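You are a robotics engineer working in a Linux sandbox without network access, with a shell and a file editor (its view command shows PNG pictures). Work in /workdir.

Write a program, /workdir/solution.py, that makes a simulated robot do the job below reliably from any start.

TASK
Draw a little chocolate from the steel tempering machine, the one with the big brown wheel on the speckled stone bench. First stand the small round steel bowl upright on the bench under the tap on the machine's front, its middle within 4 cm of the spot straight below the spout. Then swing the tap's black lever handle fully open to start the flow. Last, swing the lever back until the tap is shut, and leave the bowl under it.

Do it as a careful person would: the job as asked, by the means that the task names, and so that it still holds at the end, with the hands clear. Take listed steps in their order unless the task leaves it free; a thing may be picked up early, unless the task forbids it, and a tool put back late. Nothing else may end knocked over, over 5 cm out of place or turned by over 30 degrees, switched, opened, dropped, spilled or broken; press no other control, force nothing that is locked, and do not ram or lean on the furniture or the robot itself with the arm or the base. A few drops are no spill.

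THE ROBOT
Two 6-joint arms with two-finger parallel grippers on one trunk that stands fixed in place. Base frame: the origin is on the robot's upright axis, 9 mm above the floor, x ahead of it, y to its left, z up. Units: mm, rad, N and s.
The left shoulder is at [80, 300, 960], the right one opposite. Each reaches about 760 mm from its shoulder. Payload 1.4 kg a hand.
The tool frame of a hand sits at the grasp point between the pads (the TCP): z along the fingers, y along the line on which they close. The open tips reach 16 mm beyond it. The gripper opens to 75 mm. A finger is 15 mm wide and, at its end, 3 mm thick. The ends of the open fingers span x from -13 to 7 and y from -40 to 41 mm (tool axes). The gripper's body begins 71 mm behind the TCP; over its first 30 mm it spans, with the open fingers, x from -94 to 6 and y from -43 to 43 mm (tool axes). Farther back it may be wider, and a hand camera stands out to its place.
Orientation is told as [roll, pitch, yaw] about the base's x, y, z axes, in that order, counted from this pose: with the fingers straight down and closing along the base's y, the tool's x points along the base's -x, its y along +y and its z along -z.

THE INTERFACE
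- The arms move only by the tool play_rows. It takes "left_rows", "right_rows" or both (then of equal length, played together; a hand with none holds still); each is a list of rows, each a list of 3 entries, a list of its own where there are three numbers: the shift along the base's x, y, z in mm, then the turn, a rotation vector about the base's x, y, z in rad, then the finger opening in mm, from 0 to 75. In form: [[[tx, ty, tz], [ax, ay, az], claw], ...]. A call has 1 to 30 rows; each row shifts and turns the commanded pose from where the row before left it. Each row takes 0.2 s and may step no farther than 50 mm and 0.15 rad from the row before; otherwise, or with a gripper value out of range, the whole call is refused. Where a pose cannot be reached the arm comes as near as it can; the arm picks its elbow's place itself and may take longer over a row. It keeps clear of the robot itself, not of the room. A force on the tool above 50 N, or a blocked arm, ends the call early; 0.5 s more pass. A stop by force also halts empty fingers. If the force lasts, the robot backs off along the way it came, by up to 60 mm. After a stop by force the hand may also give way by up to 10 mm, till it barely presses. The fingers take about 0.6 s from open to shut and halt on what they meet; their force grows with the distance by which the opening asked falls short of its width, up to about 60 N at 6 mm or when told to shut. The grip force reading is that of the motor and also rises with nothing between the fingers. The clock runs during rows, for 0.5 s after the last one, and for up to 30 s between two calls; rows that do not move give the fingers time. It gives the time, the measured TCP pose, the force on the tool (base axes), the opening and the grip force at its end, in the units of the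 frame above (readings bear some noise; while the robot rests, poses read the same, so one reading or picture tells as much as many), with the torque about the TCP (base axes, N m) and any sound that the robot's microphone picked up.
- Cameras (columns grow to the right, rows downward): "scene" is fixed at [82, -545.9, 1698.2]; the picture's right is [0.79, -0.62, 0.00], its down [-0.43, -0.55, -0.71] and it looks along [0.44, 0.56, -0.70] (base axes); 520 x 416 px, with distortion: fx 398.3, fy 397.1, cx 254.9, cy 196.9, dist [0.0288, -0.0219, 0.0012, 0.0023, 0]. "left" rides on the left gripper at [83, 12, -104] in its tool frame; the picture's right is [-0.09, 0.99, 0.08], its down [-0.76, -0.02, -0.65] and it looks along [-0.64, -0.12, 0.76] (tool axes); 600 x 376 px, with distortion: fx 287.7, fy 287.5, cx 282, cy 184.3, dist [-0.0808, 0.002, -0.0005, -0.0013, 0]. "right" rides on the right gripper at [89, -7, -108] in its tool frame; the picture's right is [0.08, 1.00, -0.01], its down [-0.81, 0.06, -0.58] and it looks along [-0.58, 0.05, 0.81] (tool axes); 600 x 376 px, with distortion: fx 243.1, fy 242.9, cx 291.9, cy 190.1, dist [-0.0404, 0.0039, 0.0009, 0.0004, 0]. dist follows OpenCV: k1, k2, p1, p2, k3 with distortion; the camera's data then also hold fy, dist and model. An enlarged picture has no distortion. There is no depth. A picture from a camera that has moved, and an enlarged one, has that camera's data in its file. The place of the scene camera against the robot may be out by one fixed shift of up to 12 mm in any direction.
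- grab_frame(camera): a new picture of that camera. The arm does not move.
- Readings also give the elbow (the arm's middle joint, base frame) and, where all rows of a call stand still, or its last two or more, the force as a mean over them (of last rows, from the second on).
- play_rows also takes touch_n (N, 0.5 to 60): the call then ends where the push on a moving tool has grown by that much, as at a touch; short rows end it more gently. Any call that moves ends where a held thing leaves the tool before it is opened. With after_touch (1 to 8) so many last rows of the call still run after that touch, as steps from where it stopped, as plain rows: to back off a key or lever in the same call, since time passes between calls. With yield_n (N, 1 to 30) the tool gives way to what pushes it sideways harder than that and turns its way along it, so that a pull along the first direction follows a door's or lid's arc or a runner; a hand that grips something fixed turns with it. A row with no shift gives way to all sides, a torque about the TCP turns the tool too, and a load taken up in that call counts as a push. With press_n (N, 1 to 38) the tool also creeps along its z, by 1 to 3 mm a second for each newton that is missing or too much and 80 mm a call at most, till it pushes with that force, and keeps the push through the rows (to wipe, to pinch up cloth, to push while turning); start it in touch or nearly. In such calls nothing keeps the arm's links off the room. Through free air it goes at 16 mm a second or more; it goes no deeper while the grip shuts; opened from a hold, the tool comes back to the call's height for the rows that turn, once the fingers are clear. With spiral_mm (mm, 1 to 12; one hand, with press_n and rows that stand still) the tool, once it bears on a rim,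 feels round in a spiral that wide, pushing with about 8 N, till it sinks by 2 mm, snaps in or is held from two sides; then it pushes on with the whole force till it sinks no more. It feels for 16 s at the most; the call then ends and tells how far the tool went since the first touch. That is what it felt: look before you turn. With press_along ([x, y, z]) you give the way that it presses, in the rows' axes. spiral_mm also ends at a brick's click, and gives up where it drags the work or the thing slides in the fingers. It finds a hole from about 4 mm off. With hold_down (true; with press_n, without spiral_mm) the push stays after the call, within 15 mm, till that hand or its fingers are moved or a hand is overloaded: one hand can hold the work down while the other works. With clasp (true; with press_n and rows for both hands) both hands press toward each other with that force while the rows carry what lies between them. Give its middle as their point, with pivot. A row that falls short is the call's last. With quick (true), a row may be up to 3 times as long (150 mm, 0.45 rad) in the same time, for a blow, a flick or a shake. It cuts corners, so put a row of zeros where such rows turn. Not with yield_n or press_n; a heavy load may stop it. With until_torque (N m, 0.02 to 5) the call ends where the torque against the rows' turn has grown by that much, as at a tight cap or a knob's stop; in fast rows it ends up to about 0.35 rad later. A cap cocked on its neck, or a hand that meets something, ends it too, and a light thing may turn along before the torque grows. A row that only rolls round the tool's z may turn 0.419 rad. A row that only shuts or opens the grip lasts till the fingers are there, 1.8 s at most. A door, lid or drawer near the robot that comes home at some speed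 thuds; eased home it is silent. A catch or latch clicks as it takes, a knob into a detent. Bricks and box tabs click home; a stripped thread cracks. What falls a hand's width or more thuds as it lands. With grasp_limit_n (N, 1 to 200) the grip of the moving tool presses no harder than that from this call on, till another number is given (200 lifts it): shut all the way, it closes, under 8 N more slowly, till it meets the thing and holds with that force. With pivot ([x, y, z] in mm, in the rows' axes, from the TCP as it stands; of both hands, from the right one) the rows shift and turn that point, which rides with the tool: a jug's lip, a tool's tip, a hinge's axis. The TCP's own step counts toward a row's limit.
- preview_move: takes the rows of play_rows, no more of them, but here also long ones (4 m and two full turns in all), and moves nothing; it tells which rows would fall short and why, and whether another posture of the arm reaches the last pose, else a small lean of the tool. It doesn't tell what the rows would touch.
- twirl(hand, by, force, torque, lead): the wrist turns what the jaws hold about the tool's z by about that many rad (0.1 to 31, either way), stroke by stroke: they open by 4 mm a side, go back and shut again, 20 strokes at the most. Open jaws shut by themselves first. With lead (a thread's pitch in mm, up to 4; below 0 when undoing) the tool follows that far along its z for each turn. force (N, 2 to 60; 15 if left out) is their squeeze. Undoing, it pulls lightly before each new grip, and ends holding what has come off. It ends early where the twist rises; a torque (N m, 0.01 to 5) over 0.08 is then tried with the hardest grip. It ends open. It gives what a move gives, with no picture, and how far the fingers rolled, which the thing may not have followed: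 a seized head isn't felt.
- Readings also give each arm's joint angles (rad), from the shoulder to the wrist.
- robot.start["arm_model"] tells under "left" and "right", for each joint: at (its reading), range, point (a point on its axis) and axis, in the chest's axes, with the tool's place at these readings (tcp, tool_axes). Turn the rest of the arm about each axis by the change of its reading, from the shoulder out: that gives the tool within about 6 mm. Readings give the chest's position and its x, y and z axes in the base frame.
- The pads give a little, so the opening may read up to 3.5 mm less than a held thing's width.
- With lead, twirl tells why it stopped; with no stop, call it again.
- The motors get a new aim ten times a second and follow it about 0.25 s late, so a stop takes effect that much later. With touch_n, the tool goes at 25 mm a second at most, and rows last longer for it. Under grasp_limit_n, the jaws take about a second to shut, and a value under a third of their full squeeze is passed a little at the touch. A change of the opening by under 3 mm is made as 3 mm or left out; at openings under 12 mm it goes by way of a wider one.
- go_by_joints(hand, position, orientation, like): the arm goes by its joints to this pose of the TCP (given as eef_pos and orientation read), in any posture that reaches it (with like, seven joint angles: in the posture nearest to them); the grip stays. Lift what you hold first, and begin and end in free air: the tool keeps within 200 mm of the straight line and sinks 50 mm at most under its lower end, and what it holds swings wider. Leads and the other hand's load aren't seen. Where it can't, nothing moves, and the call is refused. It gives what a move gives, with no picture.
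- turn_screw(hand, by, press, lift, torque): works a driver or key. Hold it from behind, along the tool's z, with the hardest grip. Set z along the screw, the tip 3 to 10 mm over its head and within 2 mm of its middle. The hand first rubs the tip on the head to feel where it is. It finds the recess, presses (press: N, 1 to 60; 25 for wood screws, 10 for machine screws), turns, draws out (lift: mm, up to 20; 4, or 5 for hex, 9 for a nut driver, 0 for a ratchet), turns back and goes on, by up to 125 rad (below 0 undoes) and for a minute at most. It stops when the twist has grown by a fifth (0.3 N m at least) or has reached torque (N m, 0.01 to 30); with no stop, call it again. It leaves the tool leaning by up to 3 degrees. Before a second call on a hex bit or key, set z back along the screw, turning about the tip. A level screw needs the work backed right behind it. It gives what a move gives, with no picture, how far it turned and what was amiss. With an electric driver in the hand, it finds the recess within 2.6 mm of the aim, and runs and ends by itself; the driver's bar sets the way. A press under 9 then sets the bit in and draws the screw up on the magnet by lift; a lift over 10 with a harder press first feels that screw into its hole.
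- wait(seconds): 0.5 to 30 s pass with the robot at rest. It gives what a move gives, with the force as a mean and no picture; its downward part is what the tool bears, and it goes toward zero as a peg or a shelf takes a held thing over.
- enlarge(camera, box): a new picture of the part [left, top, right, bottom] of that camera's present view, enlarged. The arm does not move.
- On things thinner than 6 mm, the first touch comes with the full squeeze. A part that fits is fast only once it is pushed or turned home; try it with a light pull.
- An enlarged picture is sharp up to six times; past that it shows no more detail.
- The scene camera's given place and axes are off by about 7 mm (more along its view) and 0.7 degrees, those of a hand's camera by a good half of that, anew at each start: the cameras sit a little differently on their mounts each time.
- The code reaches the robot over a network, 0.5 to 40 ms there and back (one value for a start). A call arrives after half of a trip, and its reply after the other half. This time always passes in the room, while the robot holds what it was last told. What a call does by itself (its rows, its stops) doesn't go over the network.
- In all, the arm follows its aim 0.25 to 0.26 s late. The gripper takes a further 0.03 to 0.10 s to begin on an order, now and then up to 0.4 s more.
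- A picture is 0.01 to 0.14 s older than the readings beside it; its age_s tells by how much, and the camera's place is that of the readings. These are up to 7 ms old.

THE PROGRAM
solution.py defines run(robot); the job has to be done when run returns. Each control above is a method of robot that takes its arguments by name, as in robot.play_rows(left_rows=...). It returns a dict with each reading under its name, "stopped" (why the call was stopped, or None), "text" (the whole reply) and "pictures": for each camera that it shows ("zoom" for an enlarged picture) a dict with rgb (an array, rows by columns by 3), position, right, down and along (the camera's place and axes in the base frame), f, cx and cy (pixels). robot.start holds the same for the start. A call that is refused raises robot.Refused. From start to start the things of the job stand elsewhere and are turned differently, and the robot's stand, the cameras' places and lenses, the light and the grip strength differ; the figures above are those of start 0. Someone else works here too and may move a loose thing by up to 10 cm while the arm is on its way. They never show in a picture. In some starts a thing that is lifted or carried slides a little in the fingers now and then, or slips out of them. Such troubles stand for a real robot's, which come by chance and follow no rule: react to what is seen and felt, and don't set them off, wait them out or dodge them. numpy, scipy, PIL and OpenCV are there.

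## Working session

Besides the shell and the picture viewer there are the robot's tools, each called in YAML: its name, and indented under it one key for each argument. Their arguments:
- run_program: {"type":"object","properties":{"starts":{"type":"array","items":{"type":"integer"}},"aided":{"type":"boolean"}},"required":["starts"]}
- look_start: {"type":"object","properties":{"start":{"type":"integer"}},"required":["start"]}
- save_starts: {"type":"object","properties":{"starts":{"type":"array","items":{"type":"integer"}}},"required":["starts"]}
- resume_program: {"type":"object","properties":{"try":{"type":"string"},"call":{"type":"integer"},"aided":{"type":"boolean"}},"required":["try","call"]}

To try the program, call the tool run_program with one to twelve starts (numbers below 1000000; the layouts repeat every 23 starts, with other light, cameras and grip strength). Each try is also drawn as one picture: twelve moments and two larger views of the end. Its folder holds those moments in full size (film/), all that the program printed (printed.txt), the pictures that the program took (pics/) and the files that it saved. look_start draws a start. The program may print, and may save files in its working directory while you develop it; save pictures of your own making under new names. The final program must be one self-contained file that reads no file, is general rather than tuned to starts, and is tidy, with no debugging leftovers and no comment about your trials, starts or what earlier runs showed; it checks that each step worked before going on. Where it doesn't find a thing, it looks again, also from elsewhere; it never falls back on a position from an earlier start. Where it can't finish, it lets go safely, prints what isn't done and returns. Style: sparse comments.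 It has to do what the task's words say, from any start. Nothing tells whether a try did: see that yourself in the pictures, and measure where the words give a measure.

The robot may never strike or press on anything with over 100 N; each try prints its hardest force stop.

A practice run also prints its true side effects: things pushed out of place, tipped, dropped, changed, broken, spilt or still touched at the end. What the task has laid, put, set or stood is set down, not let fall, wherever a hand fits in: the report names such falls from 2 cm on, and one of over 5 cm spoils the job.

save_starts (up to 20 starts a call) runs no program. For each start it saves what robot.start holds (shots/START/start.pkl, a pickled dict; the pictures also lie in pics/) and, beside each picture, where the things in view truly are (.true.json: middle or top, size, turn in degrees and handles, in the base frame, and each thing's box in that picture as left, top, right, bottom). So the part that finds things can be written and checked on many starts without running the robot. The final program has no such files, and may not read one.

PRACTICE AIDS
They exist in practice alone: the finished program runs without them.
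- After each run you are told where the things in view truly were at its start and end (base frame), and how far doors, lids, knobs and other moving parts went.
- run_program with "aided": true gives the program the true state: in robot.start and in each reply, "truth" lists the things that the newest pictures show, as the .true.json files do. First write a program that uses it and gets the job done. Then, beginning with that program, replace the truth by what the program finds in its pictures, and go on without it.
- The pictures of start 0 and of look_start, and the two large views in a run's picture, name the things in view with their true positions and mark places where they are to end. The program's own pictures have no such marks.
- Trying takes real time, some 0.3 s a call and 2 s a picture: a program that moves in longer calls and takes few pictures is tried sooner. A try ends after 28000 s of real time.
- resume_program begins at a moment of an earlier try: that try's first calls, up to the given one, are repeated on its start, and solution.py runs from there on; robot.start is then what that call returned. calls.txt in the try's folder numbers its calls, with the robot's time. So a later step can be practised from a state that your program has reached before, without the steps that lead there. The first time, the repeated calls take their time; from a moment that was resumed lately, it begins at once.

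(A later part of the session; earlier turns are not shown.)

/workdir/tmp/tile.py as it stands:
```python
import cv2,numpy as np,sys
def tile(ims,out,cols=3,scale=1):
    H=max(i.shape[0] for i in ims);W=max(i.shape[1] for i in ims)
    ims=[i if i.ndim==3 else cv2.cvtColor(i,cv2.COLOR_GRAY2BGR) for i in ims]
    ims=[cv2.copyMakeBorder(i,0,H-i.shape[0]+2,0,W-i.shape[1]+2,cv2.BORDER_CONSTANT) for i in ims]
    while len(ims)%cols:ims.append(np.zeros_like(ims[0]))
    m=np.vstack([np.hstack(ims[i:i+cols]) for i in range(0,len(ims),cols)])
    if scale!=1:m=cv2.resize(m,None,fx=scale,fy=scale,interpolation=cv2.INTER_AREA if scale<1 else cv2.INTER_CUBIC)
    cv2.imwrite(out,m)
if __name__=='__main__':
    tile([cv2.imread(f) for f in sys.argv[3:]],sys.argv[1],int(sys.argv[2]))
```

View /workdir/tmp/a.png

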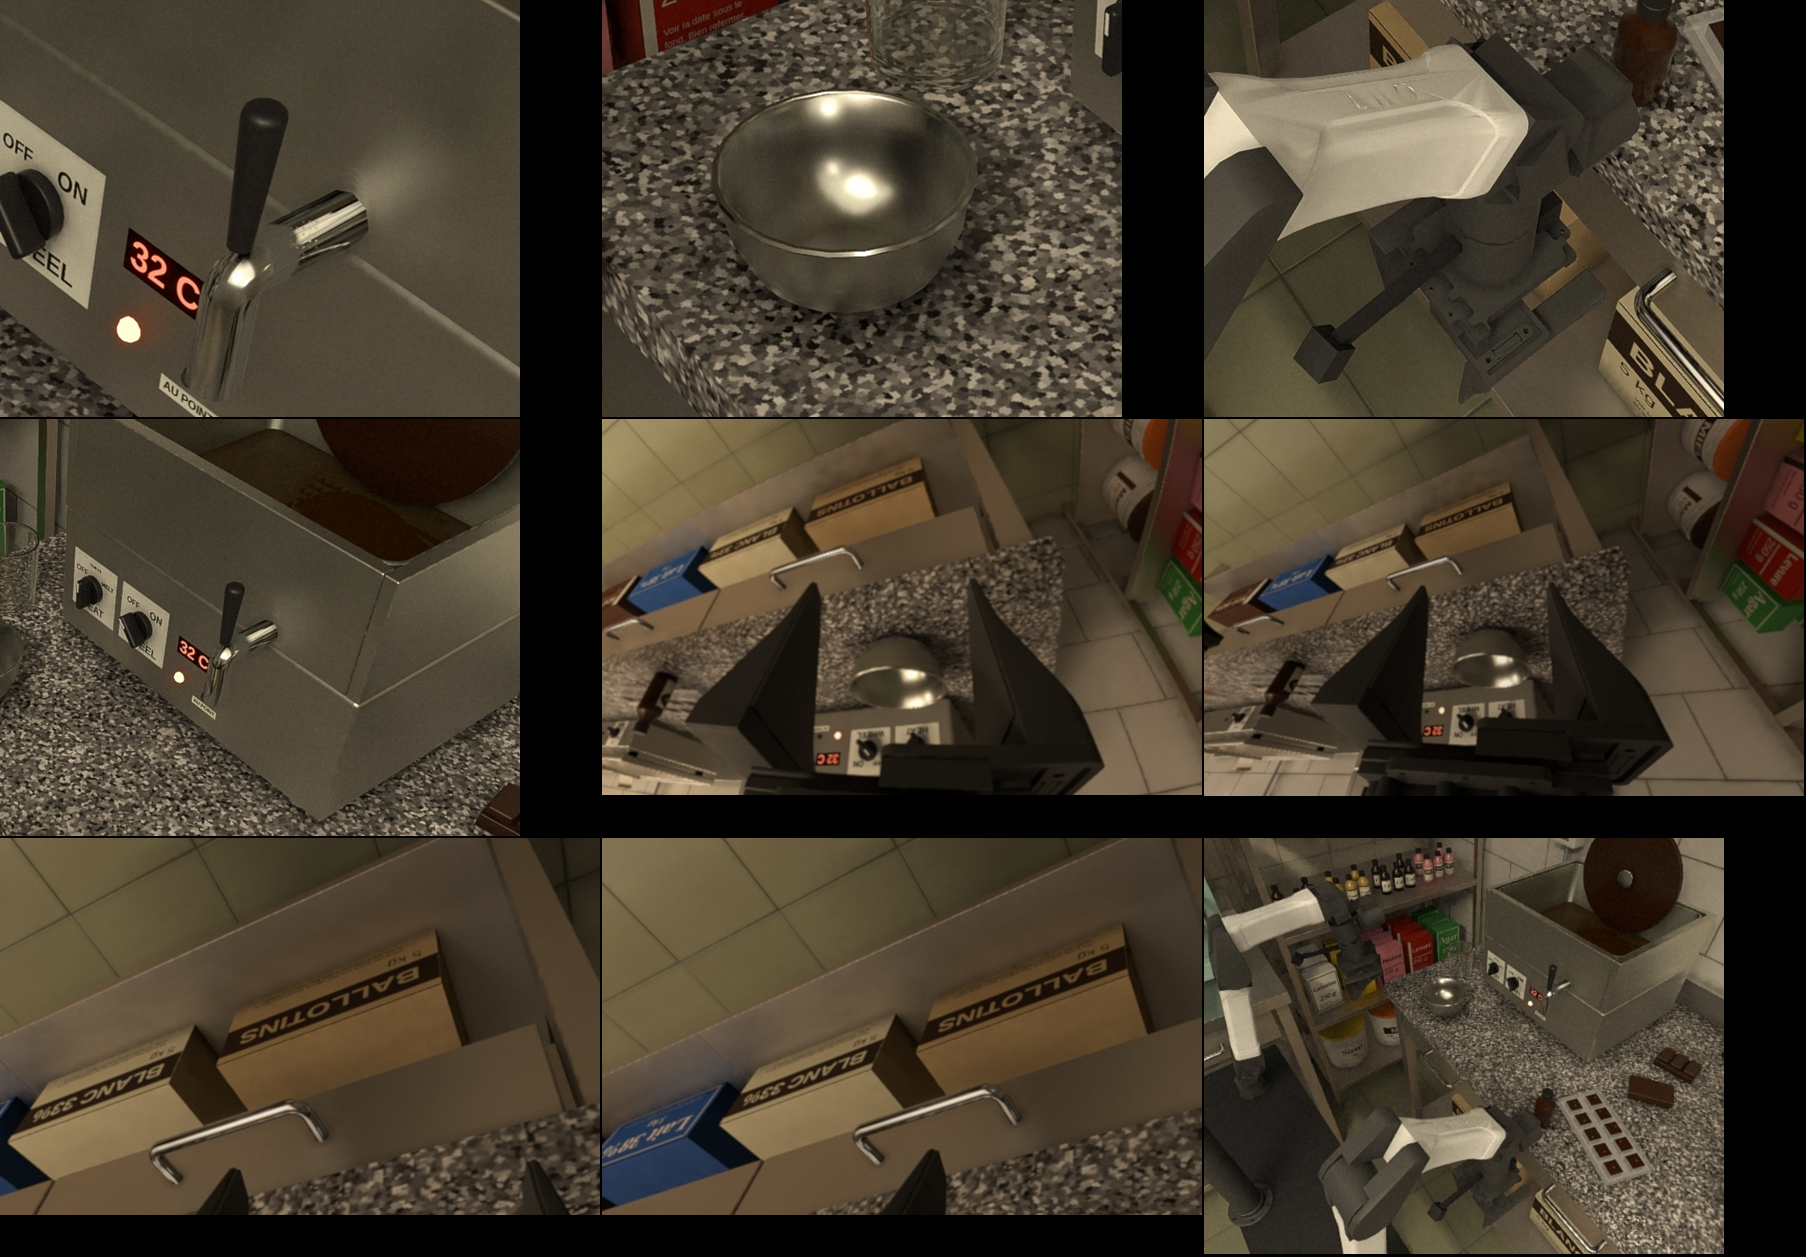

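```bash
cd /workdir; mkdir -p dev; cat > dev/kin.py <<'E'
import numpy as np
from scipy.spatial.transform import Rotation as Rot

UP = np.array([0.0, 0.0, 1.0])
DOWN_POSE = np.diag([-1.0, 1.0, -1.0])
SIDE = {"left": 1.0, "right": -1.0}
UPPER, FORE, BEND, WRIST, HAND, OFFSET = 264.0, 252.3, 0.2407, 74.1, 166.2, 44.0
LIMITS = np.array([[-2.5, 2.5], [-1.536, 2.059], [0.3, 3.054], [-1.536, 1.536], [-1.536, 1.536], [-2.059, 2.059]])


def unit(v):
    v = np.asarray(v, float)
    return v / np.maximum(np.linalg.norm(v, axis=-1, keepdims=True), 1e-9)


def turn(rotvec):
    return Rot.from_rotvec(rotvec).as_matrix()


def rotvec(R):
    return Rot.from_matrix(R).as_rotvec()


def dot(a, b):
    return np.sum(a * b, axis=-1)


def arm_base(hand):
    return np.array([60.0, 300.0 * SIDE[hand], 960.0])


def heading(a):
    return np.stack([np.cos(a), np.sin(a), np.zeros_like(a)], -1)


def forward(hand, q):
    """TCP place and axes for joints (swing, shoulder, elbow, wrist pitch, wrist yaw, roll)."""
    out = heading(q[0])
    side = np.cross(UP, out)
    along = lambda a: np.sin(a) * out + np.cos(a) * UP
    d = along(q[1] + q[2] + q[3])
    wrist = arm_base(hand) + 20 * out + UPPER * along(q[1]) + FORE * along(q[1] + q[2] - BEND) + WRIST * d
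    z = np.cos(q[4]) * d + np.sin(q[4]) * side
    x = turn(q[5] * z) @ np.cross(side, d)
    return wrist + HAND * z + OFFSET * x, np.stack([x, np.cross(z, x), z], -1)


def inverse(hand, p, R):
    """Joints, their least distance from a limit (below 0: out of reach) and the link ends."""
    x, z = R[..., 0], R[..., 2]
    base = arm_base(hand)
    w5 = p - OFFSET * x - HAND * z
    swing = np.arctan2(w5[..., 1] - base[1], w5[..., 0] - base[0])
    out = heading(swing)
    side = np.cross(UP, out)
    yaw = np.arcsin(np.clip(dot(z, side), -1, 1))
    d = unit(z - dot(z, side)[..., None] * side)
    w4 = w5 - WRIST * d
    shoulder = base + 20 * out
    r, h = dot(w4 - shoulder, out), w4[..., 2] - base[2]
    span = np.hypot(r, h)
    fold = np.arccos(np.clip((span**2 - UPPER**2 - FORE**2) / (2 * UPPER * FORE), -1, 1))
    lean = np.arctan2(r, h) - np.arctan2(FORE * np.sin(fold), UPPER + FORE * np.cos(fold))
    pitch = np.pi / 2 - np.arctan2(d[..., 2], dot(d, out))
    x0 = np.cross(side, d)
    roll = np.arctan2(dot(np.cross(x0, x), z), dot(x0, x))
    q = np.stack([swing, lean, fold + BEND, pitch - lean - fold - BEND, yaw, roll], -1)
    margin = np.minimum(q - LIMITS[:, 0], LIMITS[:, 1] - q).min(-1)
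    elbow = shoulder + UPPER * (np.sin(lean)[..., None] * out + np.cos(lean)[..., None] * UP)
    return q, margin, (shoulder, elbow, w4, w5)


def pose_of(r, hand):
    return np.array(r[hand + "_eef_pos"], float), Rot.from_euler("xyz", r[hand + "_orientation"]).as_matrix() @ DOWN_POSE
E
cat > solution.py <<'E'
import sys; sys.path.insert(0,'/workdir/dev')
import numpy as np, time, os, pickle
from kin import *
np.set_printoptions(precision=3,suppress=True,linewidth=200)
def rows_for(poses,p,R,op=75):
    rows=[]
    for p1,R1 in poses:
        n=int(max(1,np.ceil(np.linalg.norm(p1-p)/40),np.ceil(np.linalg.norm(rotvec(R1@R.T))/0.14)))
        rows+=[[((p1-p)/n).tolist(),(rotvec(R1@R.T)/n).tolist(),op]]*n
        p,R=p1,R1
    return rows
def run(robot):
    r=robot.start
    cmd={h:pose_of(r,h) for h in SIDE}
    def goq(h,q):
        q0=inverse(h,*cmd[h])[0]
        n=int(np.ceil(np.abs(q-q0).max()/0.1))
        poses=[forward(h,q0+(q-q0)*k/n) for k in range(1,n+1)]
        rows=rows_for(poses,*cmd[h])
        for i in range(0,len(rows),30):
            r=robot.play_rows(**{h+'_rows':rows[i:i+30]})
        cmd[h]=poses[-1]
        p,R=pose_of(r,h)
        print(h,r['t'],r['stopped'],p,'err',p-cmd[h][0],rotvec(R@cmd[h][1].T),r[h+'_force'],'\n   q',inverse(h,p,R)[0],r[h+'_joint angles'],[l for l in r['text'].split('\n') if 'short' in l])
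    for h in SIDE:
        s=SIDE[h]
        q=inverse(h,*cmd[h])[0]; print(q,r[h+'_joint angles'],forward(h,q)[0])
        goq(h,np.array([q[0],0.0,1.62,1.48,0,q[5]]))
        goq(h,np.array([q[0],-0.15,1.0,1.48,0,q[5]]))
    for h in SIDE:
        s=SIDE[h]
        for q in ([-0.4*s,-0.15,1.0,1.48,0,0],[0.2*s,-0.15,1.0,1.48,0,1.57*s],[0.2*s,-0.15,1.0,1.48,0,2.0*s],[0.2*s,0,0.6,1.48,0,2.0*s],[-0.3*s,0,0.7,1.48,-0.6*s,-2.0*s],[0,-0.3,1.0,1.48,0,0]):
            goq(h,np.array(q)); robot.grab_frame(camera=h); robot.grab_frame(camera='scene')
E
```

```text
(no output)
```

run_program:
  starts: [0]
  aided: true

```text
start 0: the program ran to its end; ended at 53 s after 42 calls; force stops 0; side effects: none; picture: runs/005_start0/film.png
truly, at the start (base frame, mm): ganache bowl middle [603.0, 186.0, 955.0], turned 77.0 degrees; spot under the chocolate tap top [679.0, -103.0, 924.0], turned -93.0 degrees; chocolate tempering machine tap middle [689.0, -104.0, 1166.0], turned to 0.0 degrees (shut 0.0, open 50.0); extract bottle middle [536.0, -261.0, 978.0], turned 116.0 degrees; filled chocolate mould middle [611.0, -367.0, 934.0], turned 68.0 degrees; tumbler middle [749.0, 299.0, 971.0], turned -176.0 degrees; chocolate bench first drawer middle [686.0, 76.0, 794.0], slid to 0.0 (shut 0.0, open 365.0); chocolate bench second drawer middle [658.0, -437.0, 794.0], slid to 0.0 (shut 0.0, open 365.0); chocolate tempering machine heat dial middle [754.0, 152.0, 1017.0], turned to 60.0 degrees (shut 0.0, open 120.0); chocolate tempering machine wheel switch middle [750.0, 64.0, 1017.0], turned to 0.0 degrees (shut 0.0, open 90.0)
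truly, at the end (base frame, mm): ganache bowl middle [603.0, 186.0, 955.0], turned 77.0 degrees; spot under the chocolate tap top [679.0, -103.0, 924.0], turned -93.0 degrees; chocolate tempering machine tap middle [689.0, -104.0, 1166.0], turned to 0.0 degrees (shut 0.0, open 50.0); extract bottle middle [536.0, -261.0, 978.0], turned 116.0 degrees
truly, parts that move: chocolate tempering machine tap turns from 0 (shut) to 50 (open) degrees: 0 at the start, 0 to 0 on the way, 0 at the end; chocolate bench first drawer slides from 0 (shut) to 365 (open) mm: 0 at the start, 0 to 0 on the way, 0 at the end; chocolate bench second drawer slides from 0 (shut) to 365 (open) mm: 0 at the start, 0 to 0 on the way, 0 at the end; chocolate tempering machine heat dial turns from 0 (shut) to 120 (open) degrees: 60 at the start, 60 to 60 on the way, 60 at the end; chocolate tempering machine wheel switch turns from 0 (shut) to 90 (open) degrees: 0 at the start, 0 to 0 on the way, 0 at the end
 -0.003] []
left 8.8 None [ 306.7  194.3 1230.5] err [-1.029 -0.962 -0.108] [-0.003 -0.    -0.008] [0.3, 0.7, -2.2] 
   q [-0.401 -0.154  1.005  1.478 -0.007  0.003] [0.403, -0.154, 0.0, 1.004, 1.478, 1.566, -0.002] []
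left 12.6 None [ 343.8  401.9 1262.1] err [-0.718 -0.669 -0.399] [-0.005  0.003  0.003] [-1.7, -2.4, -5.6] 
   q [ 0.198 -0.148  0.996  1.486  0.001  1.563] [-0.197, -0.148, 0.0, 0.995, 1.485, 1.573, -1.562] []
left 14.2 None [ 358.   400.5 1274.9] err [ 0.313 -0.667 -0.907] [-0.003 -0.002 -0.003] [2.3, 0.8, 6.7] 
   q [ 0.2   -0.155  1.01   1.474 -0.004  1.999] [-0.199, -0.154, 0.0, 1.007, 1.475, 1.567, -1.998] []
left 15.8 None [ 371.3  404.3 1357.5] err [-1.678  0.033 -1.534] [-0.002  0.002 -0.002] [-0.7, -1.0, -2.1] 
   q [ 0.204 -0.015  0.625  1.472 -0.006  2.002] [-0.202, -0.014, 0.0, 0.623, 1.473, 1.567, -2.002] []
left 25.2 None [ 307.4   92.  1355.8] err [ 1.094  0.987 -1.403] [ 0.009 -0.     0.007] [3.4, 1.2, 6.9] 
   q [-0.299  0.004  0.693  1.488 -0.59  -1.995] [0.298, 0.002, 0.0, 0.696, 1.487, 0.979, 1.995] []
left 30.0 None [ 285.5  300.  1264.1] err [-0.226  0.    -0.673] [-0.003  0.004  0.003] [-0.7, 1.9, -4.7] 
   q [ 0.    -0.299  1.     1.483  0.    -0.004] [-0.003, -0.298, 0.0, 0.998, 1.484, 1.567, 0.002] []
right 31.6 None [ 308.7 -197.  1229. ] err [ 0.971 -1.738 -1.608] [-0.001  0.003 -0.004] [-1.5, -0.3, -4.8] 
   q [ 0.391 -0.152  1.009  1.477  0.004 -0.003] [0.391, -0.152, 0.0, 1.007, 1.477, 1.567, -0.003] []
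right 35.4 None [ 344.5 -400.6 1261.4] err [-0.018  1.969 -1.099] [ 0.005  0.001 -0.003] [0.4, -0.2, 2.8] 
   q [-0.19  -0.153  1.006  1.478 -0.007 -1.558] [-0.19, -0.152, 0.0, 1.005, 1.478, 1.578, -1.559] []
right 37.0 None [ 357.9 -400.7 1275.4] err [ 0.213  0.467 -0.407] [ 0.005 -0.001 -0.001] [-2.0, 0.2, -3.8] 
   q [-0.199 -0.151  1.003  1.478  0.002 -1.995] [-0.199, -0.15, 0.0, 1.002, 1.478, 1.571, -1.993] []
right 38.8 None [ 373.9 -404.1 1357.8] err [ 0.922  0.167 -1.234] [ 0.002  0.001 -0.001] [-1.8, 0.2, -7.9] 
   q [-0.198 -0.005  0.614  1.472 -0.002 -1.997] [-0.199, -0.003, 0.0, 0.609, 1.475, 1.571, -1.998] []
right 47.9 None [ 307.   -92.3 1355.8] err [ 0.694 -1.287 -1.403] [-0.008  0.002 -0.006] [0.0, -1.8, 3.0] 
   q [0.298 0.002 0.695 1.489 0.593 1.995] [0.297, 0.0, 0.0, 0.7, 1.487, 0.977, 1.997] []
right 52.5 None [ 285.8 -298.3 1264.8] err [0.074 1.7   0.027] [0.008 0.006 0.004] [1.3, 0.3, 5.1] 
   q [ 0.001 -0.293  0.989  1.489  0.007  0.005] [0.0, -0.293, 0.0, 0.988, 1.491, 1.564, 0.005] []
```

```bash
cd /workdir; head -12 runs/005_start0/printed.txt; cd runs/005_start0/pics; ls *.png | tr '\n' ' '; python3 ../../../tmp/tile.py /workdir/tmp/a.png 3 $(ls *left.png *right.png | grep -v 000_); python3 ../../../tmp/tile.py /workdir/tmp/b.png 4 $(ls *scene.png | grep -v 000_)
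```

```text
[0.001 0.465 1.629 1.048 0.005 0.005] [-0.002, 0.464, 0.0, 1.63, 1.049, 1.576, -0.005] [396.6 301.4 885.5]
left 1.6 None [ 292.6  301.8 1026.8] err [-1.118  1.337 -3.298] [0.004 0.011 0.   ] [0.1, -0.4, -2.6] 
   q [0.004 0.003 1.632 1.476 0.004 0.008] [-0.003, 0.003, 0.0, 1.632, 1.477, 1.574, -0.007] []
left 3.6 None [ 330.2  300.7 1229.5] err [ 1.239  0.201 -1.108] [0.001 0.004 0.003] [-2.8, 0.8, -6.6] 
   q [-0.    -0.147  1.002  1.479  0.003  0.003] [-0.002, -0.148, 0.0, 1.004, 1.478, 1.571, -0.005] []
[-0.006  0.139  2.066  0.935  0.007 -0.006] [-0.005, 0.14, 0.0, 2.066, 0.934, 1.564, -0.005] [ 306.1 -300.5  884.4]
right 5.3 None [ 292.9 -300.7 1025.7] err [-0.813  0.894 -4.398] [ 0.002  0.012 -0.002] [-0.7, 0.2, -2.9] 
   q [-0.004  0.004  1.635  1.472  0.002 -0.002] [-0.003, 0.005, 0.0, 1.634, 1.473, 1.569, -0.002] []
right 7.3 None [ 331.6 -302.  1229.9] err [ 2.645 -0.203 -0.708] [-0.003  0.006 -0.001] [2.2, 0.5, 2.4] 
   q [-0.004 -0.138  0.99   1.483 -0.004 -0.005] [-0.002, -0.14, 0.0, 0.991, 1.482, 1.58, -0.003] []
left 8.8 None [ 306.7  194.3 1230.5] err [-1.029 -0.962 -0.108] [-0.003 -0.    -0.008] [0.3, 0.7, -2.2] 
   q [-0.401 -0.154  1.005  1.478 -0.007  0.003] [0.403, -0.154, 0.0, 1.004, 1.478, 1.566, -0.002] []
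000_left.png 000_right.png 000_scene.png 007_left.png 008_scene.png 010_left.png 011_scene.png 013_left.png 014_scene.png 016_left.png 017_scene.png 021_left.png 022_scene.png 024_left.png 025_scene.png 027_right.png 028_scene.png 030_right.png 031_scene.png 033_right.png 034_scene.png 036_right.png 037_scene.png 041_right.png 042_scene.png 044_right.png 045_scene.png 
```

View /workdir/tmp/a.png

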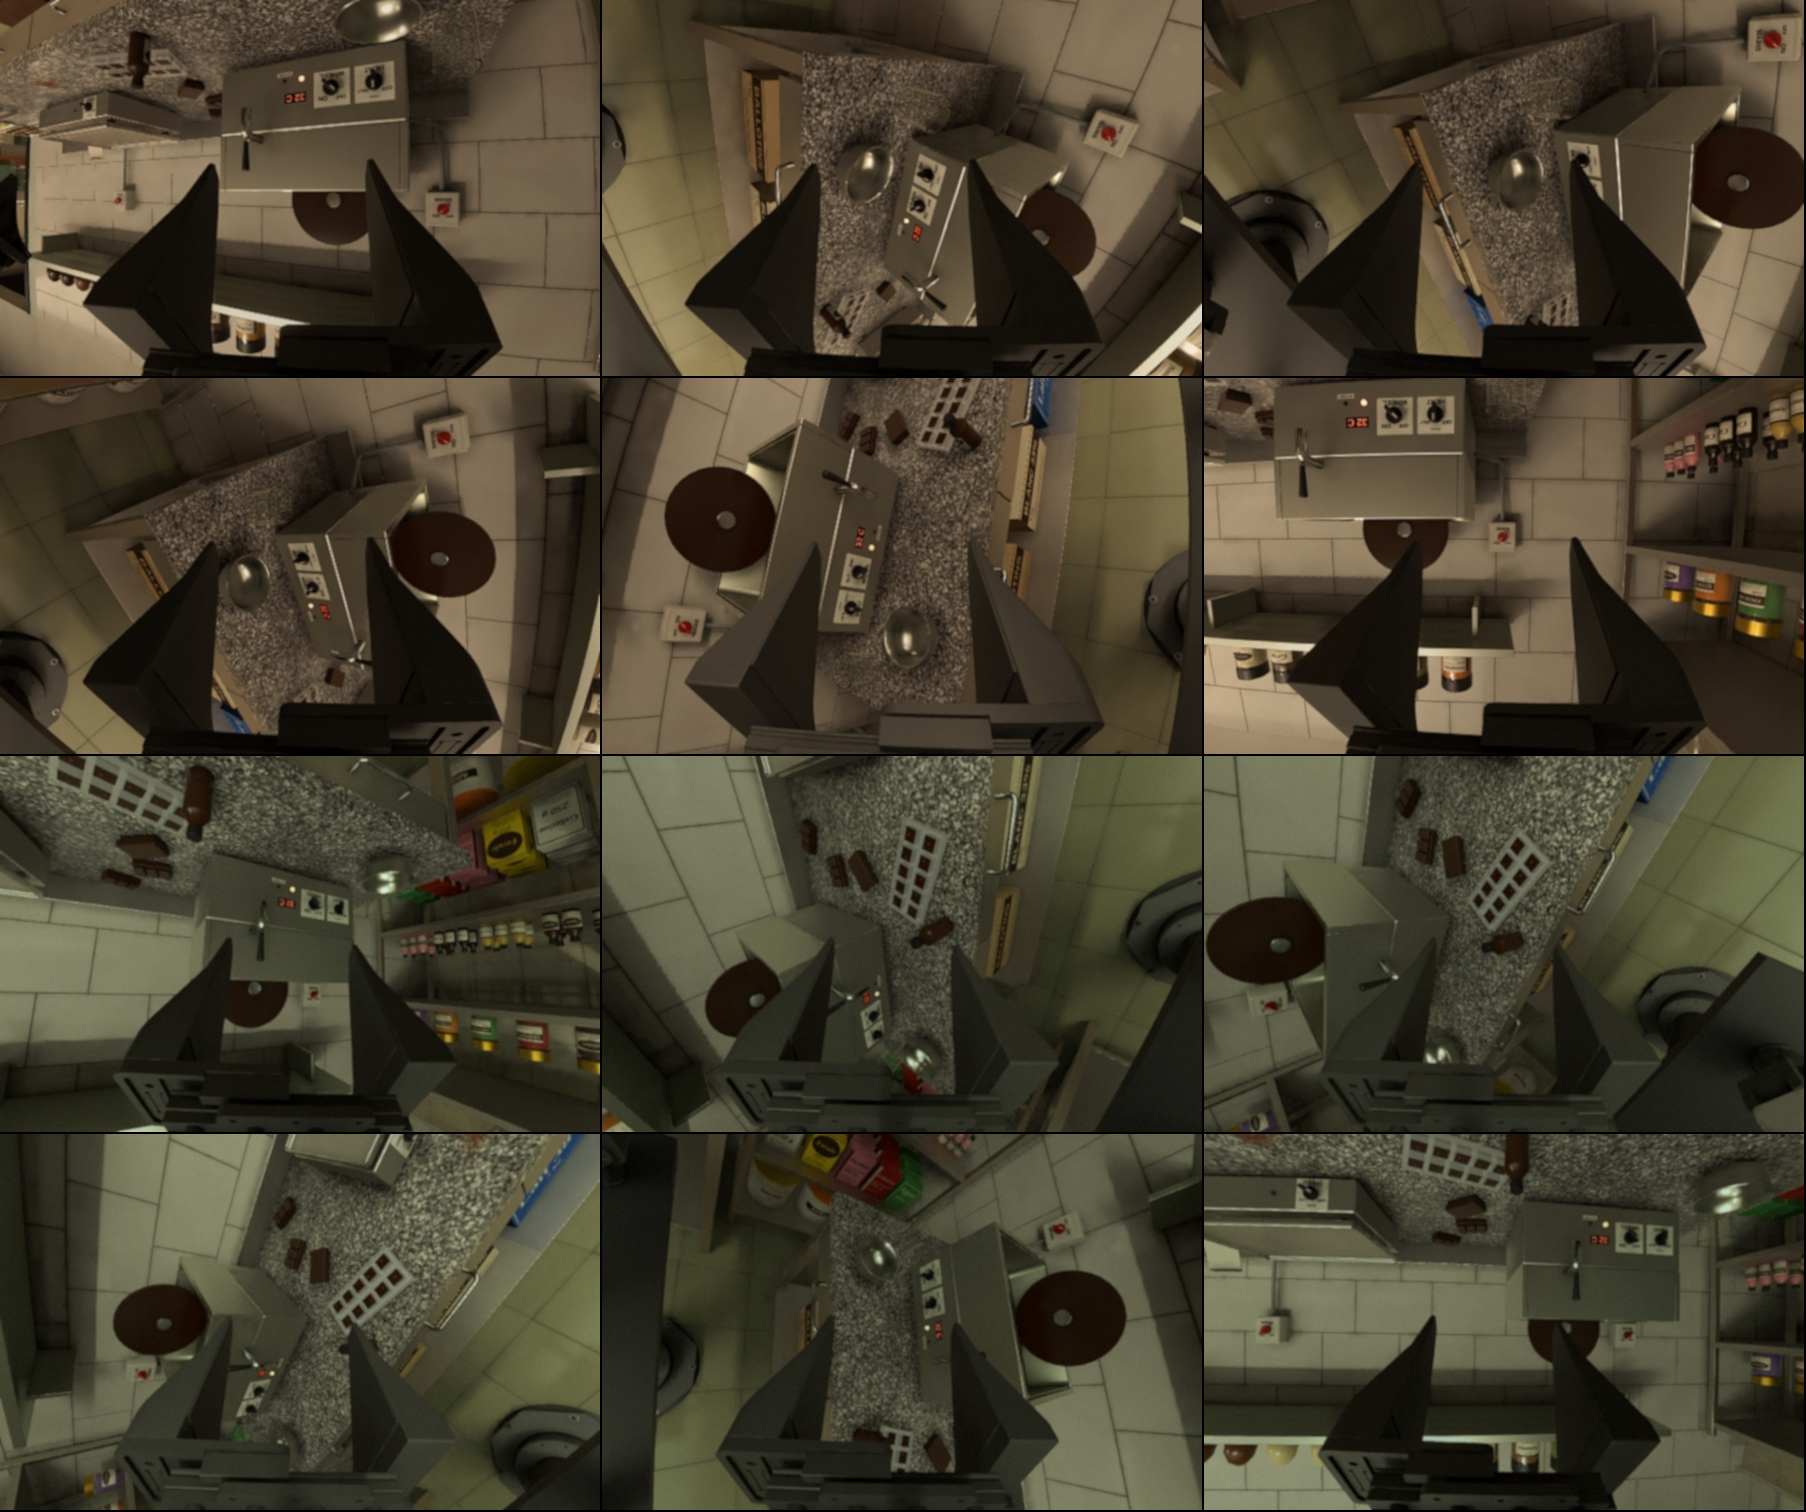

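```bash
cd /workdir; cat > dev/arm0.py <<'E'
import numpy as np
from kin import *
np.set_printoptions(precision=3,suppress=True,linewidth=200)
class Arm:
    def __init__(s,robot,hand):
        s.robot,s.hand=robot,hand
        s.r=robot.start
        s.p,s.R=pose_of(s.r,hand); s.op=75
    def play(s,poses,step=40,**kw):
        rows=[];p,R=s.p,s.R
        for it in poses:
            p1,R1=it[:2]
            if len(it)>2: s.op=it[2]
            n=int(max(1,np.ceil(np.linalg.norm(p1-p)/step),np.ceil(np.linalg.norm(rotvec(R1@R.T))/0.14)))
            rows+=[[((p1-p)/n).tolist(),(rotvec(R1@R.T)/n).tolist(),s.op]]*n
            p,R=p1,R1
        for i in range(0,len(rows),30):
            s.r=r=s.robot.play_rows(**{s.hand+'_rows':rows[i:i+30]},**kw)
            if r['stopped']: break
        s.p,s.R=p,R
        h=s.hand
        p,R=pose_of(r,h)
        print(h,r['t'],r['stopped'],p,'err',p-s.p,rotvec(R@s.R.T),'F',r[h+'_force'],r[h+'_opening'],r[h+'_grasp_force'],[l for l in r['text'].split('\n') if not l.startswith(('left_','right_','t:','chest','left joints','right joints'))])
        if r['stopped']: s.p,s.R=p,R
        return r
    def goq(s,q):
        q=np.array(q);q0=inverse(s.hand,s.p,s.R)[0]
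        n=int(np.ceil(np.abs(q-q0).max()/0.1))
        return s.play([forward(s.hand,q0+(q-q0)*k/n) for k in range(1,n+1)])
    def gop(s,p,R):
        q,m,_=inverse(s.hand,p,R); print('margin',m,q)
        return s.goq(q)
def proj(pic,P):
    d=np.asarray(P,float)-pic['position']
    return np.stack([pic['cx']+pic['f']*(d@pic['right'])/(d@pic['along']),pic['cy']+pic['f']*(d@pic['down'])/(d@pic['along'])],-1)
def zoom(robot,P,size,cam='scene',pic=None):
    pic=pic or robot.start['pictures']['scene']
    u,v=proj(pic,P); w=size/2*pic['f']/((np.asarray(P)-pic['position'])@pic['along'])
    H,W=pic['rgb'].shape[:2]
    try: return robot.enlarge(camera=cam,box=[max(0,u-w),max(0,v-w*.8),min(W,u+w),min(H,v+w*.8)])
    except robot.Refused as e: print(e)
def thing(r,name):
    for t in r['truth']:
        if name in t['name']: return t
def grasp(c,rad,zr,az,beta,gamma,sg,depth=8):
    u=heading(np.float64(az)); t=np.cross(UP,u)
    w=-np.cos(beta)*UP-np.sin(beta)*u; m=np.cos(beta)*u-np.sin(beta)*UP
    z=np.cos(gamma)*w+np.sin(gamma)*t; y=sg*m
    return np.array([c[0],c[1],zr])+u*(rad-3)+depth*w, np.stack([np.cross(y,z),y,z],1)
E
cat > solution.py <<'E'
import sys; sys.path.insert(0,'/workdir/dev')
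from arm0 import *
def run(robot):
    L,Rr=Arm(robot,'left'),Arm(robot,'right')
    b=thing(robot.start,'bowl'); spot=np.array(thing(robot.start,'spot')['top']); tap=thing(robot.start,'machine tap')
    for A in (L,Rr):
        A.goq([0,0,1.62,1.48,0,0]); 
        zoom(robot,A.p+[0,0,110],420)
        A.goq([0,-.15,1.2,1.48,0,0])
    c=np.array(b['centre']); rad=b['size'][0]/2; zr=b['foot_top_z'][1]
    p,R=grasp(c,rad,zr,np.radians(100),0.25,-0.9,1,10)
    print(p,R)
    L.op=50
    L.gop(p+[0,0,70],R); robot.grab_frame(camera='left'); zoom(robot,c,300)
    L.play([(p,R)],10); robot.grab_frame(camera='left'); print(thing(zoom(robot,c,300),'bowl'))
    L.play([(p,R,0)],10); robot.grab_frame(camera='left'); print(thing(zoom(robot,c,300),'bowl'))
    L.play([(p+[0,0,30],R)],10); robot.grab_frame(camera='left'); print(thing(zoom(robot,c,300),'bowl'))
    g=spot+[-12,0,0]
    p2,R2=grasp(g,rad,zr,np.radians(75),0.25,-0.9,1,10)
    print(inverse('left',p2,R2)[:2])
    L.play([((p+p2)/2+[-30,0,30],R2),(p2+[0,0,30],R2)],20); robot.grab_frame(camera='left'); print(thing(zoom(robot,g+[0,0,100],400),'bowl'))
    L.play([(p2,R2)],5); robot.grab_frame(camera='left'); print(thing(zoom(robot,g,300),'bowl'))
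    L.play([(p2,R2,40)],5); robot.grab_frame(camera='left'); print(thing(zoom(robot,g,300),'bowl'))
    L.play([(p2-R2[:,2]*60+[0,0,20],R2,40)],10); robot.grab_frame(camera='left'); print(thing(zoom(robot,g,300),'bowl'))
    L.goq([0,-.15,1.2,1.48,0,0])
    piv=np.array(tap['pivot']); ax=unit(tap['axis']); n=np.cross(UP,ax)
    def lev(a,pitch,back=0):
        z=np.cos(pitch)*n-np.sin(pitch)*UP; y=-ax
        return piv+turn(ax*a)@(UP*58)-back*z, np.stack([np.cross(y,z),y,z],1)
    Rr.gop(*lev(0,0.4,80)); robot.grab_frame(camera='right'); zoom(robot,piv,400)
    Rr.play([lev(0,0.4)],10); robot.grab_frame(camera='right'); zoom(robot,piv,300)
    Rr.play([lev(0,0.4)+(0,)],10); robot.grab_frame(camera='right'); zoom(robot,piv,300)
    for a in (10,20,30,40,50,55,40,20,0,-5):
        Rr.play([lev(np.radians(a),0.4)],10); robot.grab_frame(camera='right'); print(a,thing(zoom(robot,piv-[0,0,70],400),'machine tap'))
    Rr.play([(Rr.p,Rr.R,60)],10)
    Rr.play([lev(0,0.4,80)],10); print(thing(zoom(robot,g,200),'machine tap'))
E
```

```text
(no output)
```

run_program:
  starts: [23]
  aided: true

```text
start 23: the program ran to its end; ended at 42 s after 73 calls; force stops 0; side effects: none; picture: runs/006_start23/film.png
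truly, at the start (base frame, mm): ganache bowl middle [603.0, 186.0, 955.0], turned 77.0 degrees; spot under the chocolate tap top [679.0, -103.0, 924.0], turned -93.0 degrees; chocolate tempering machine tap middle [689.0, -104.0, 1166.0], turned to 0.0 degrees (shut 0.0, open 50.0); extract bottle middle [536.0, -261.0, 978.0], turned 116.0 degrees; filled chocolate mould middle [611.0, -367.0, 934.0], turned 68.0 degrees; tumbler middle [749.0, 299.0, 971.0], turned -176.0 degrees; chocolate bench first drawer middle [686.0, 76.0, 794.0], slid to 0.0 (shut 0.0, open 365.0); chocolate bench second drawer middle [658.0, -437.0, 794.0], slid to 0.0 (shut 0.0, open 365.0); chocolate tempering machine heat dial middle [754.0, 152.0, 1017.0], turned to 60.0 degrees (shut 0.0, open 120.0); chocolate tempering machine wheel switch middle [750.0, 64.0, 1017.0], turned to 0.0 degrees (shut 0.0, open 90.0)
truly, at the end (base frame, mm): ganache bowl middle [642.0, -49.0, 955.0], turned 68.0 degrees; spot under the chocolate tap top [679.0, -103.0, 924.0], turned -93.0 degrees; chocolate tempering machine tap middle [689.0, -104.0, 1166.0], turned to 0.0 degrees (shut 0.0, open 50.0); extract bottle middle [536.0, -261.0, 978.0], turned 116.0 degrees; chocolate tempering machine wheel switch middle [750.0, 64.0, 1017.0], turned to 0.0 degrees (shut 0.0, open 90.0); ice cream churn stop button middle [162.0, 697.0, 1330.0], slid to -0.0 (shut 0.0, open 4.0); filled chocolate mould middle [611.0, -367.0, 934.0], turned 68.0 degrees; chocolate tempering machine heat dial middle [754.0, 152.0, 1017.0], turned to 60.0 degrees (shut 0.0, open 120.0)
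truly, parts that move: chocolate tempering machine tap turns from 0 (shut) to 50 (open) degrees: 0 at the start, 0 to 0 on the way, 0 at the end; chocolate bench first drawer slides from 0 (shut) to 365 (open) mm: 0 at the start, 0 to 0 on the way, 0 at the end; chocolate bench second drawer slides from 0 (shut) to 365 (open) mm: 0 at the start, 0 to 0 on the way, 0 at the end; chocolate tempering machine heat dial turns from 0 (shut) to 120 (open) degrees: 60 at the start, 60 to 60 on the way, 60 at the end; chocolate tempering machine wheel switch turns from 0 (shut) to 90 (open) degrees: 0 at the start, 0 to 0 on the way, 0 at the end; ice cream churn stop button slides from 0 (shut) to 4 (open) mm: -0 at the start, -0 to -0 on the way, -0 at the end
03] F [3.9, -1.8, 0.9] 39.6 0.1 []
None
left 24.7 None [ 294.8  365.3 1173.5] err [-30.313  65.3     0.382] [ 0.003 -0.009  0.007] F [2.8, -0.7, 4.8] 39.6 0.0 []
margin -0.05929999999999999 [ 0.457  0.768  0.241  1.013 -0.464  0.213]
right 27.3 None [ 592.3 -112.3 1198.7] err [-3.015 -2.094  4.744] [-0.001 -0.003  0.002] F [-2.2, -0.4, -0.4] 75.0 0.0 []
right 28.1 None [ 591.8 -111.5 1198.9] err [-97.2  -7.5  12.9] [-0.    -0.003  0.003] F [-1.2, 0.3, 0.1] 75.0 0.2 ['right hand out of reach, approached as far as the arm can: row 1 (row 1: the arm is stretched; short by 11.0 mm and 0.0 rad)']
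right 29.2 None [ 593.7 -110.6 1194.5] err [-95.3  -6.6   8.5] [-0.001 -0.     0.003] F [-1.0, 0.2, -0.7] 0.0 45.6 []
right 30.1 None [ 584.1 -110.  1189.3] err [-94.841  -6.503   4.181] [-0.01   0.011  0.005] F [8.8, 5.3, 6.0] 0.0 45.9 []
10 None
right 31.1 None [ 575.6 -108.3 1183.4] err [-93.588  -5.291   0.898] [-0.013  0.016  0.008] F [7.4, 3.0, 6.4] 0.0 46.3 []
20 None
right 32.0 None [ 567.6 -109.2 1179.8] err [-92.436  -6.648   1.571] [-0.013  0.016  0.008] F [5.7, 2.5, 4.9] 0.0 45.8 []
30 None
right 32.9 None [ 560.3 -108.6 1174.8] err [-91.465  -6.462   2.369] [-0.013  0.014  0.006] F [5.6, 2.5, 5.6] 0.0 45.8 []
40 None
right 33.9 None [ 552.6 -107.8 1167.2] err [-92.025  -6.019   1.918] [-0.013  0.014  0.006] F [8.8, 4.2, 5.8] 0.0 46.0 []
50 None
right 34.6 None [ 550.1 -106.7 1162.8] err [-91.448  -5.073   1.533] [-0.013  0.014  0.006] F [5.2, 3.4, 4.4] 0.0 46.0 []
55 None
right 35.6 None [ 554.5 -107.6 1184.3] err [-97.265  -5.462  11.869] [ 0.003 -0.014  0.004] F [-5.4, -3.2, -4.3] 0.0 45.6 []
40 None
right 36.7 None [ 570.9 -106.8 1193. ] err [-98.288  -3.791  10.498] [ 0.005 -0.011 -0.001] F [-7.6, -3.4, -6.6] 0.0 45.6 []
20 None
right 37.8 None [ 592.  -108.2 1195.7] err [-97.   -4.2   9.7] [ 0.002 -0.005 -0.002] F [-6.1, -2.0, -4.3] 0.0 46.5 []
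0 None
right 38.6 None [ 595.3 -109.7 1199.1] err [-98.749  -5.448  13.321] [ 0.008 -0.019 -0.002] F [0.0, 0.5, 1.4] 0.0 46.2 []
-5 None
right 39.7 None [ 596.1 -109.1 1197.4] err [-97.949  -4.848  11.621] [ 0.006 -0.015 -0.003] F [-1.9, 0.0, -0.1] 59.7 0.1 []
right 42.0 None [ 524.9 -105.4 1221.1] err [-90.507  -5.08    3.947] [-0.001  0.003  0.003] F [5.4, 2.2, 4.5] 59.7 0.2 []
{'name': 'chocolate tempering machine tap', 'centre': [689.0, -104.0, 1166.0], 'handles': [[689.0, -104.0, 1172.0]], 'moves': 'turns', 'axis': [-0.05, -1.0, 0.0], 'pivot': [689.0, -104.0, 1128.0], 'now': 0.0, 'shut_open': [0.0, 50.0]}
```

```bash
cd /workdir; head -28 runs/006_start23/printed.txt | cut -c1-260; cd runs/006_start23/pics;  python3 ../../../tmp/tile.py /workdir/tmp/a.png 3 $(ls *zoom.png | head -9); python3 ../../../tmp/tile.py /workdir/tmp/b.png 3 $(ls *left.png | grep -v 000_ | head -6)
```

```text
left 1.6 None [ 295.6  297.9 1029.2] err [ 1.882 -2.1   -0.898] [ 0.003  0.011 -0.003] F [2.1, 0.5, 0.4] 75.0 0.0 []
left 3.2 None [ 326.5  300.4 1169.8] err [ 1.387  0.4   -3.318] [-0.     0.008  0.002] F [3.2, -1.6, 3.9] 75.0 0.1 []
right 4.9 None [ 292.8 -300.3 1028.2] err [-0.918 -0.3   -1.898] [ 0.     0.016 -0.002] F [0.2, -1.2, -3.1] 75.0 0.1 []
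right 6.5 None [ 326.6 -300.  1167.9] err [ 1.487  0.    -5.218] [-0.002  0.014 -0.006] F [1.9, 0.6, 2.8] 75.0 0.1 []
[593.184 241.667 976.311] [[-0.579 -0.168  0.798]
 [-0.299  0.954 -0.015]
 [-0.759 -0.247 -0.602]]
margin 1.052703214060474 [-0.1    0.378  1.357  0.483  0.064 -0.364]
left 9.0 None [ 591.5  245.5 1053.4] err [-1.684  3.833  7.089] [-0.001 -0.003  0.   ] F [-4.4, 0.4, -1.1] 50.0 0.1 []
left 11.2 None [592.3 242.5 983.1] err [-0.884  0.833  6.789] [ 0.001 -0.01  -0.004] F [1.2, -1.0, 3.3] 50.0 0.0 []
{'name': 'ganache bowl', 'centre': [603.0, 186.0, 955.0], 'size': [124.0, 124.0, 63.0], 'yaw': 77.0, 'tilt': 0, 'foot_top_z': [924.0, 986.0]}
left 12.1 None [592.3 242.5 982.7] err [-0.884  0.833  6.389] [-0.    -0.011 -0.003] F [0.4, 0.6, 2.0] 2.7 59.9 []
{'name': 'ganache bowl', 'centre': [612.0, 181.0, 966.0], 'size': [124.0, 124.0, 63.0], 'yaw': 84.0, 'tilt': 10, 'foot_top_z': [921.0, 1010.0]}
left 13.2 None [590.4 243.  997.8] err [-2.784  1.333 -8.511] [ 0.004  0.017 -0.001] F [-4.6, 0.8, -3.5] 2.6 59.6 []
{'name': 'ganache bowl', 'centre': [609.0, 182.0, 979.0], 'size': [124.0, 124.0, 63.0], 'yaw': 84.0, 'tilt': 9, 'foot_top_z': [937.0, 1021.0]}
(array([-0.498,  1.216,  0.241,  0.761,  0.034, -0.341]), np.float64(-0.05929999999999999))
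left 16.6 None [ 647.    17.7 1019.3] err [-34.63   66.1    12.989] [-0.006 -0.029 -0.005] F [0.9, 0.5, 2.7] 2.6 59.9 ['left hand out of reach, approached as far as the arm can: row 14 (row 14: the arm is stretched; short by 17.0 mm and 0.0 rad)']
None
left 18.3 None [654.7  15.2 980.4] err [-26.93   63.6     4.089] [-0.015 -0.029 -0.002] F [8.9, -3.1, 3.7] 2.6 59.6 []
None
left 19.2 None [651.3  16.6 976.9] err [-30.33   65.      0.589] [-0.006 -0.01  -0.003] F [-3.5, 2.2, -1.2] 39.6 0.0 []
None
left 21.4 None [ 610.    35.7 1021.8] err [-28.62   63.023 -10.648] [ 0.     0.005 -0.003] F [3.9, -1.8, 0.9] 39.6 0.1 []
None
left 24.7 None [ 294.8  365.3 1173.5] err [-30.313  65.3     0.382] [ 0.003 -0.009  0.007] F [2.8, -0.7, 4.8] 39.6 0.0 []
margin -0.05929999999999999 [ 0.457  0.768  0.241  1.013 -0.464  0.213]
right 27.3 None [ 592.3 -112.3 1198.7] err [-3.015 -2.094  4.744] [-0.001 -0.003  0.002] F [-2.2, -0.4, -0.4] 75.0 0.0 []
right 28.1 None [ 591.8 -111.5 1198.9] err [-97.2  -7.5  12.9] [-0.    -0.003  0.003] F [-1.2, 0.3, 0.1] 75.0 0.2 ['right hand out of reach, approached as far as the arm can: row 1 (row 1: the arm is stretched; short by 11.0 mm and 0.0 rad)']
```

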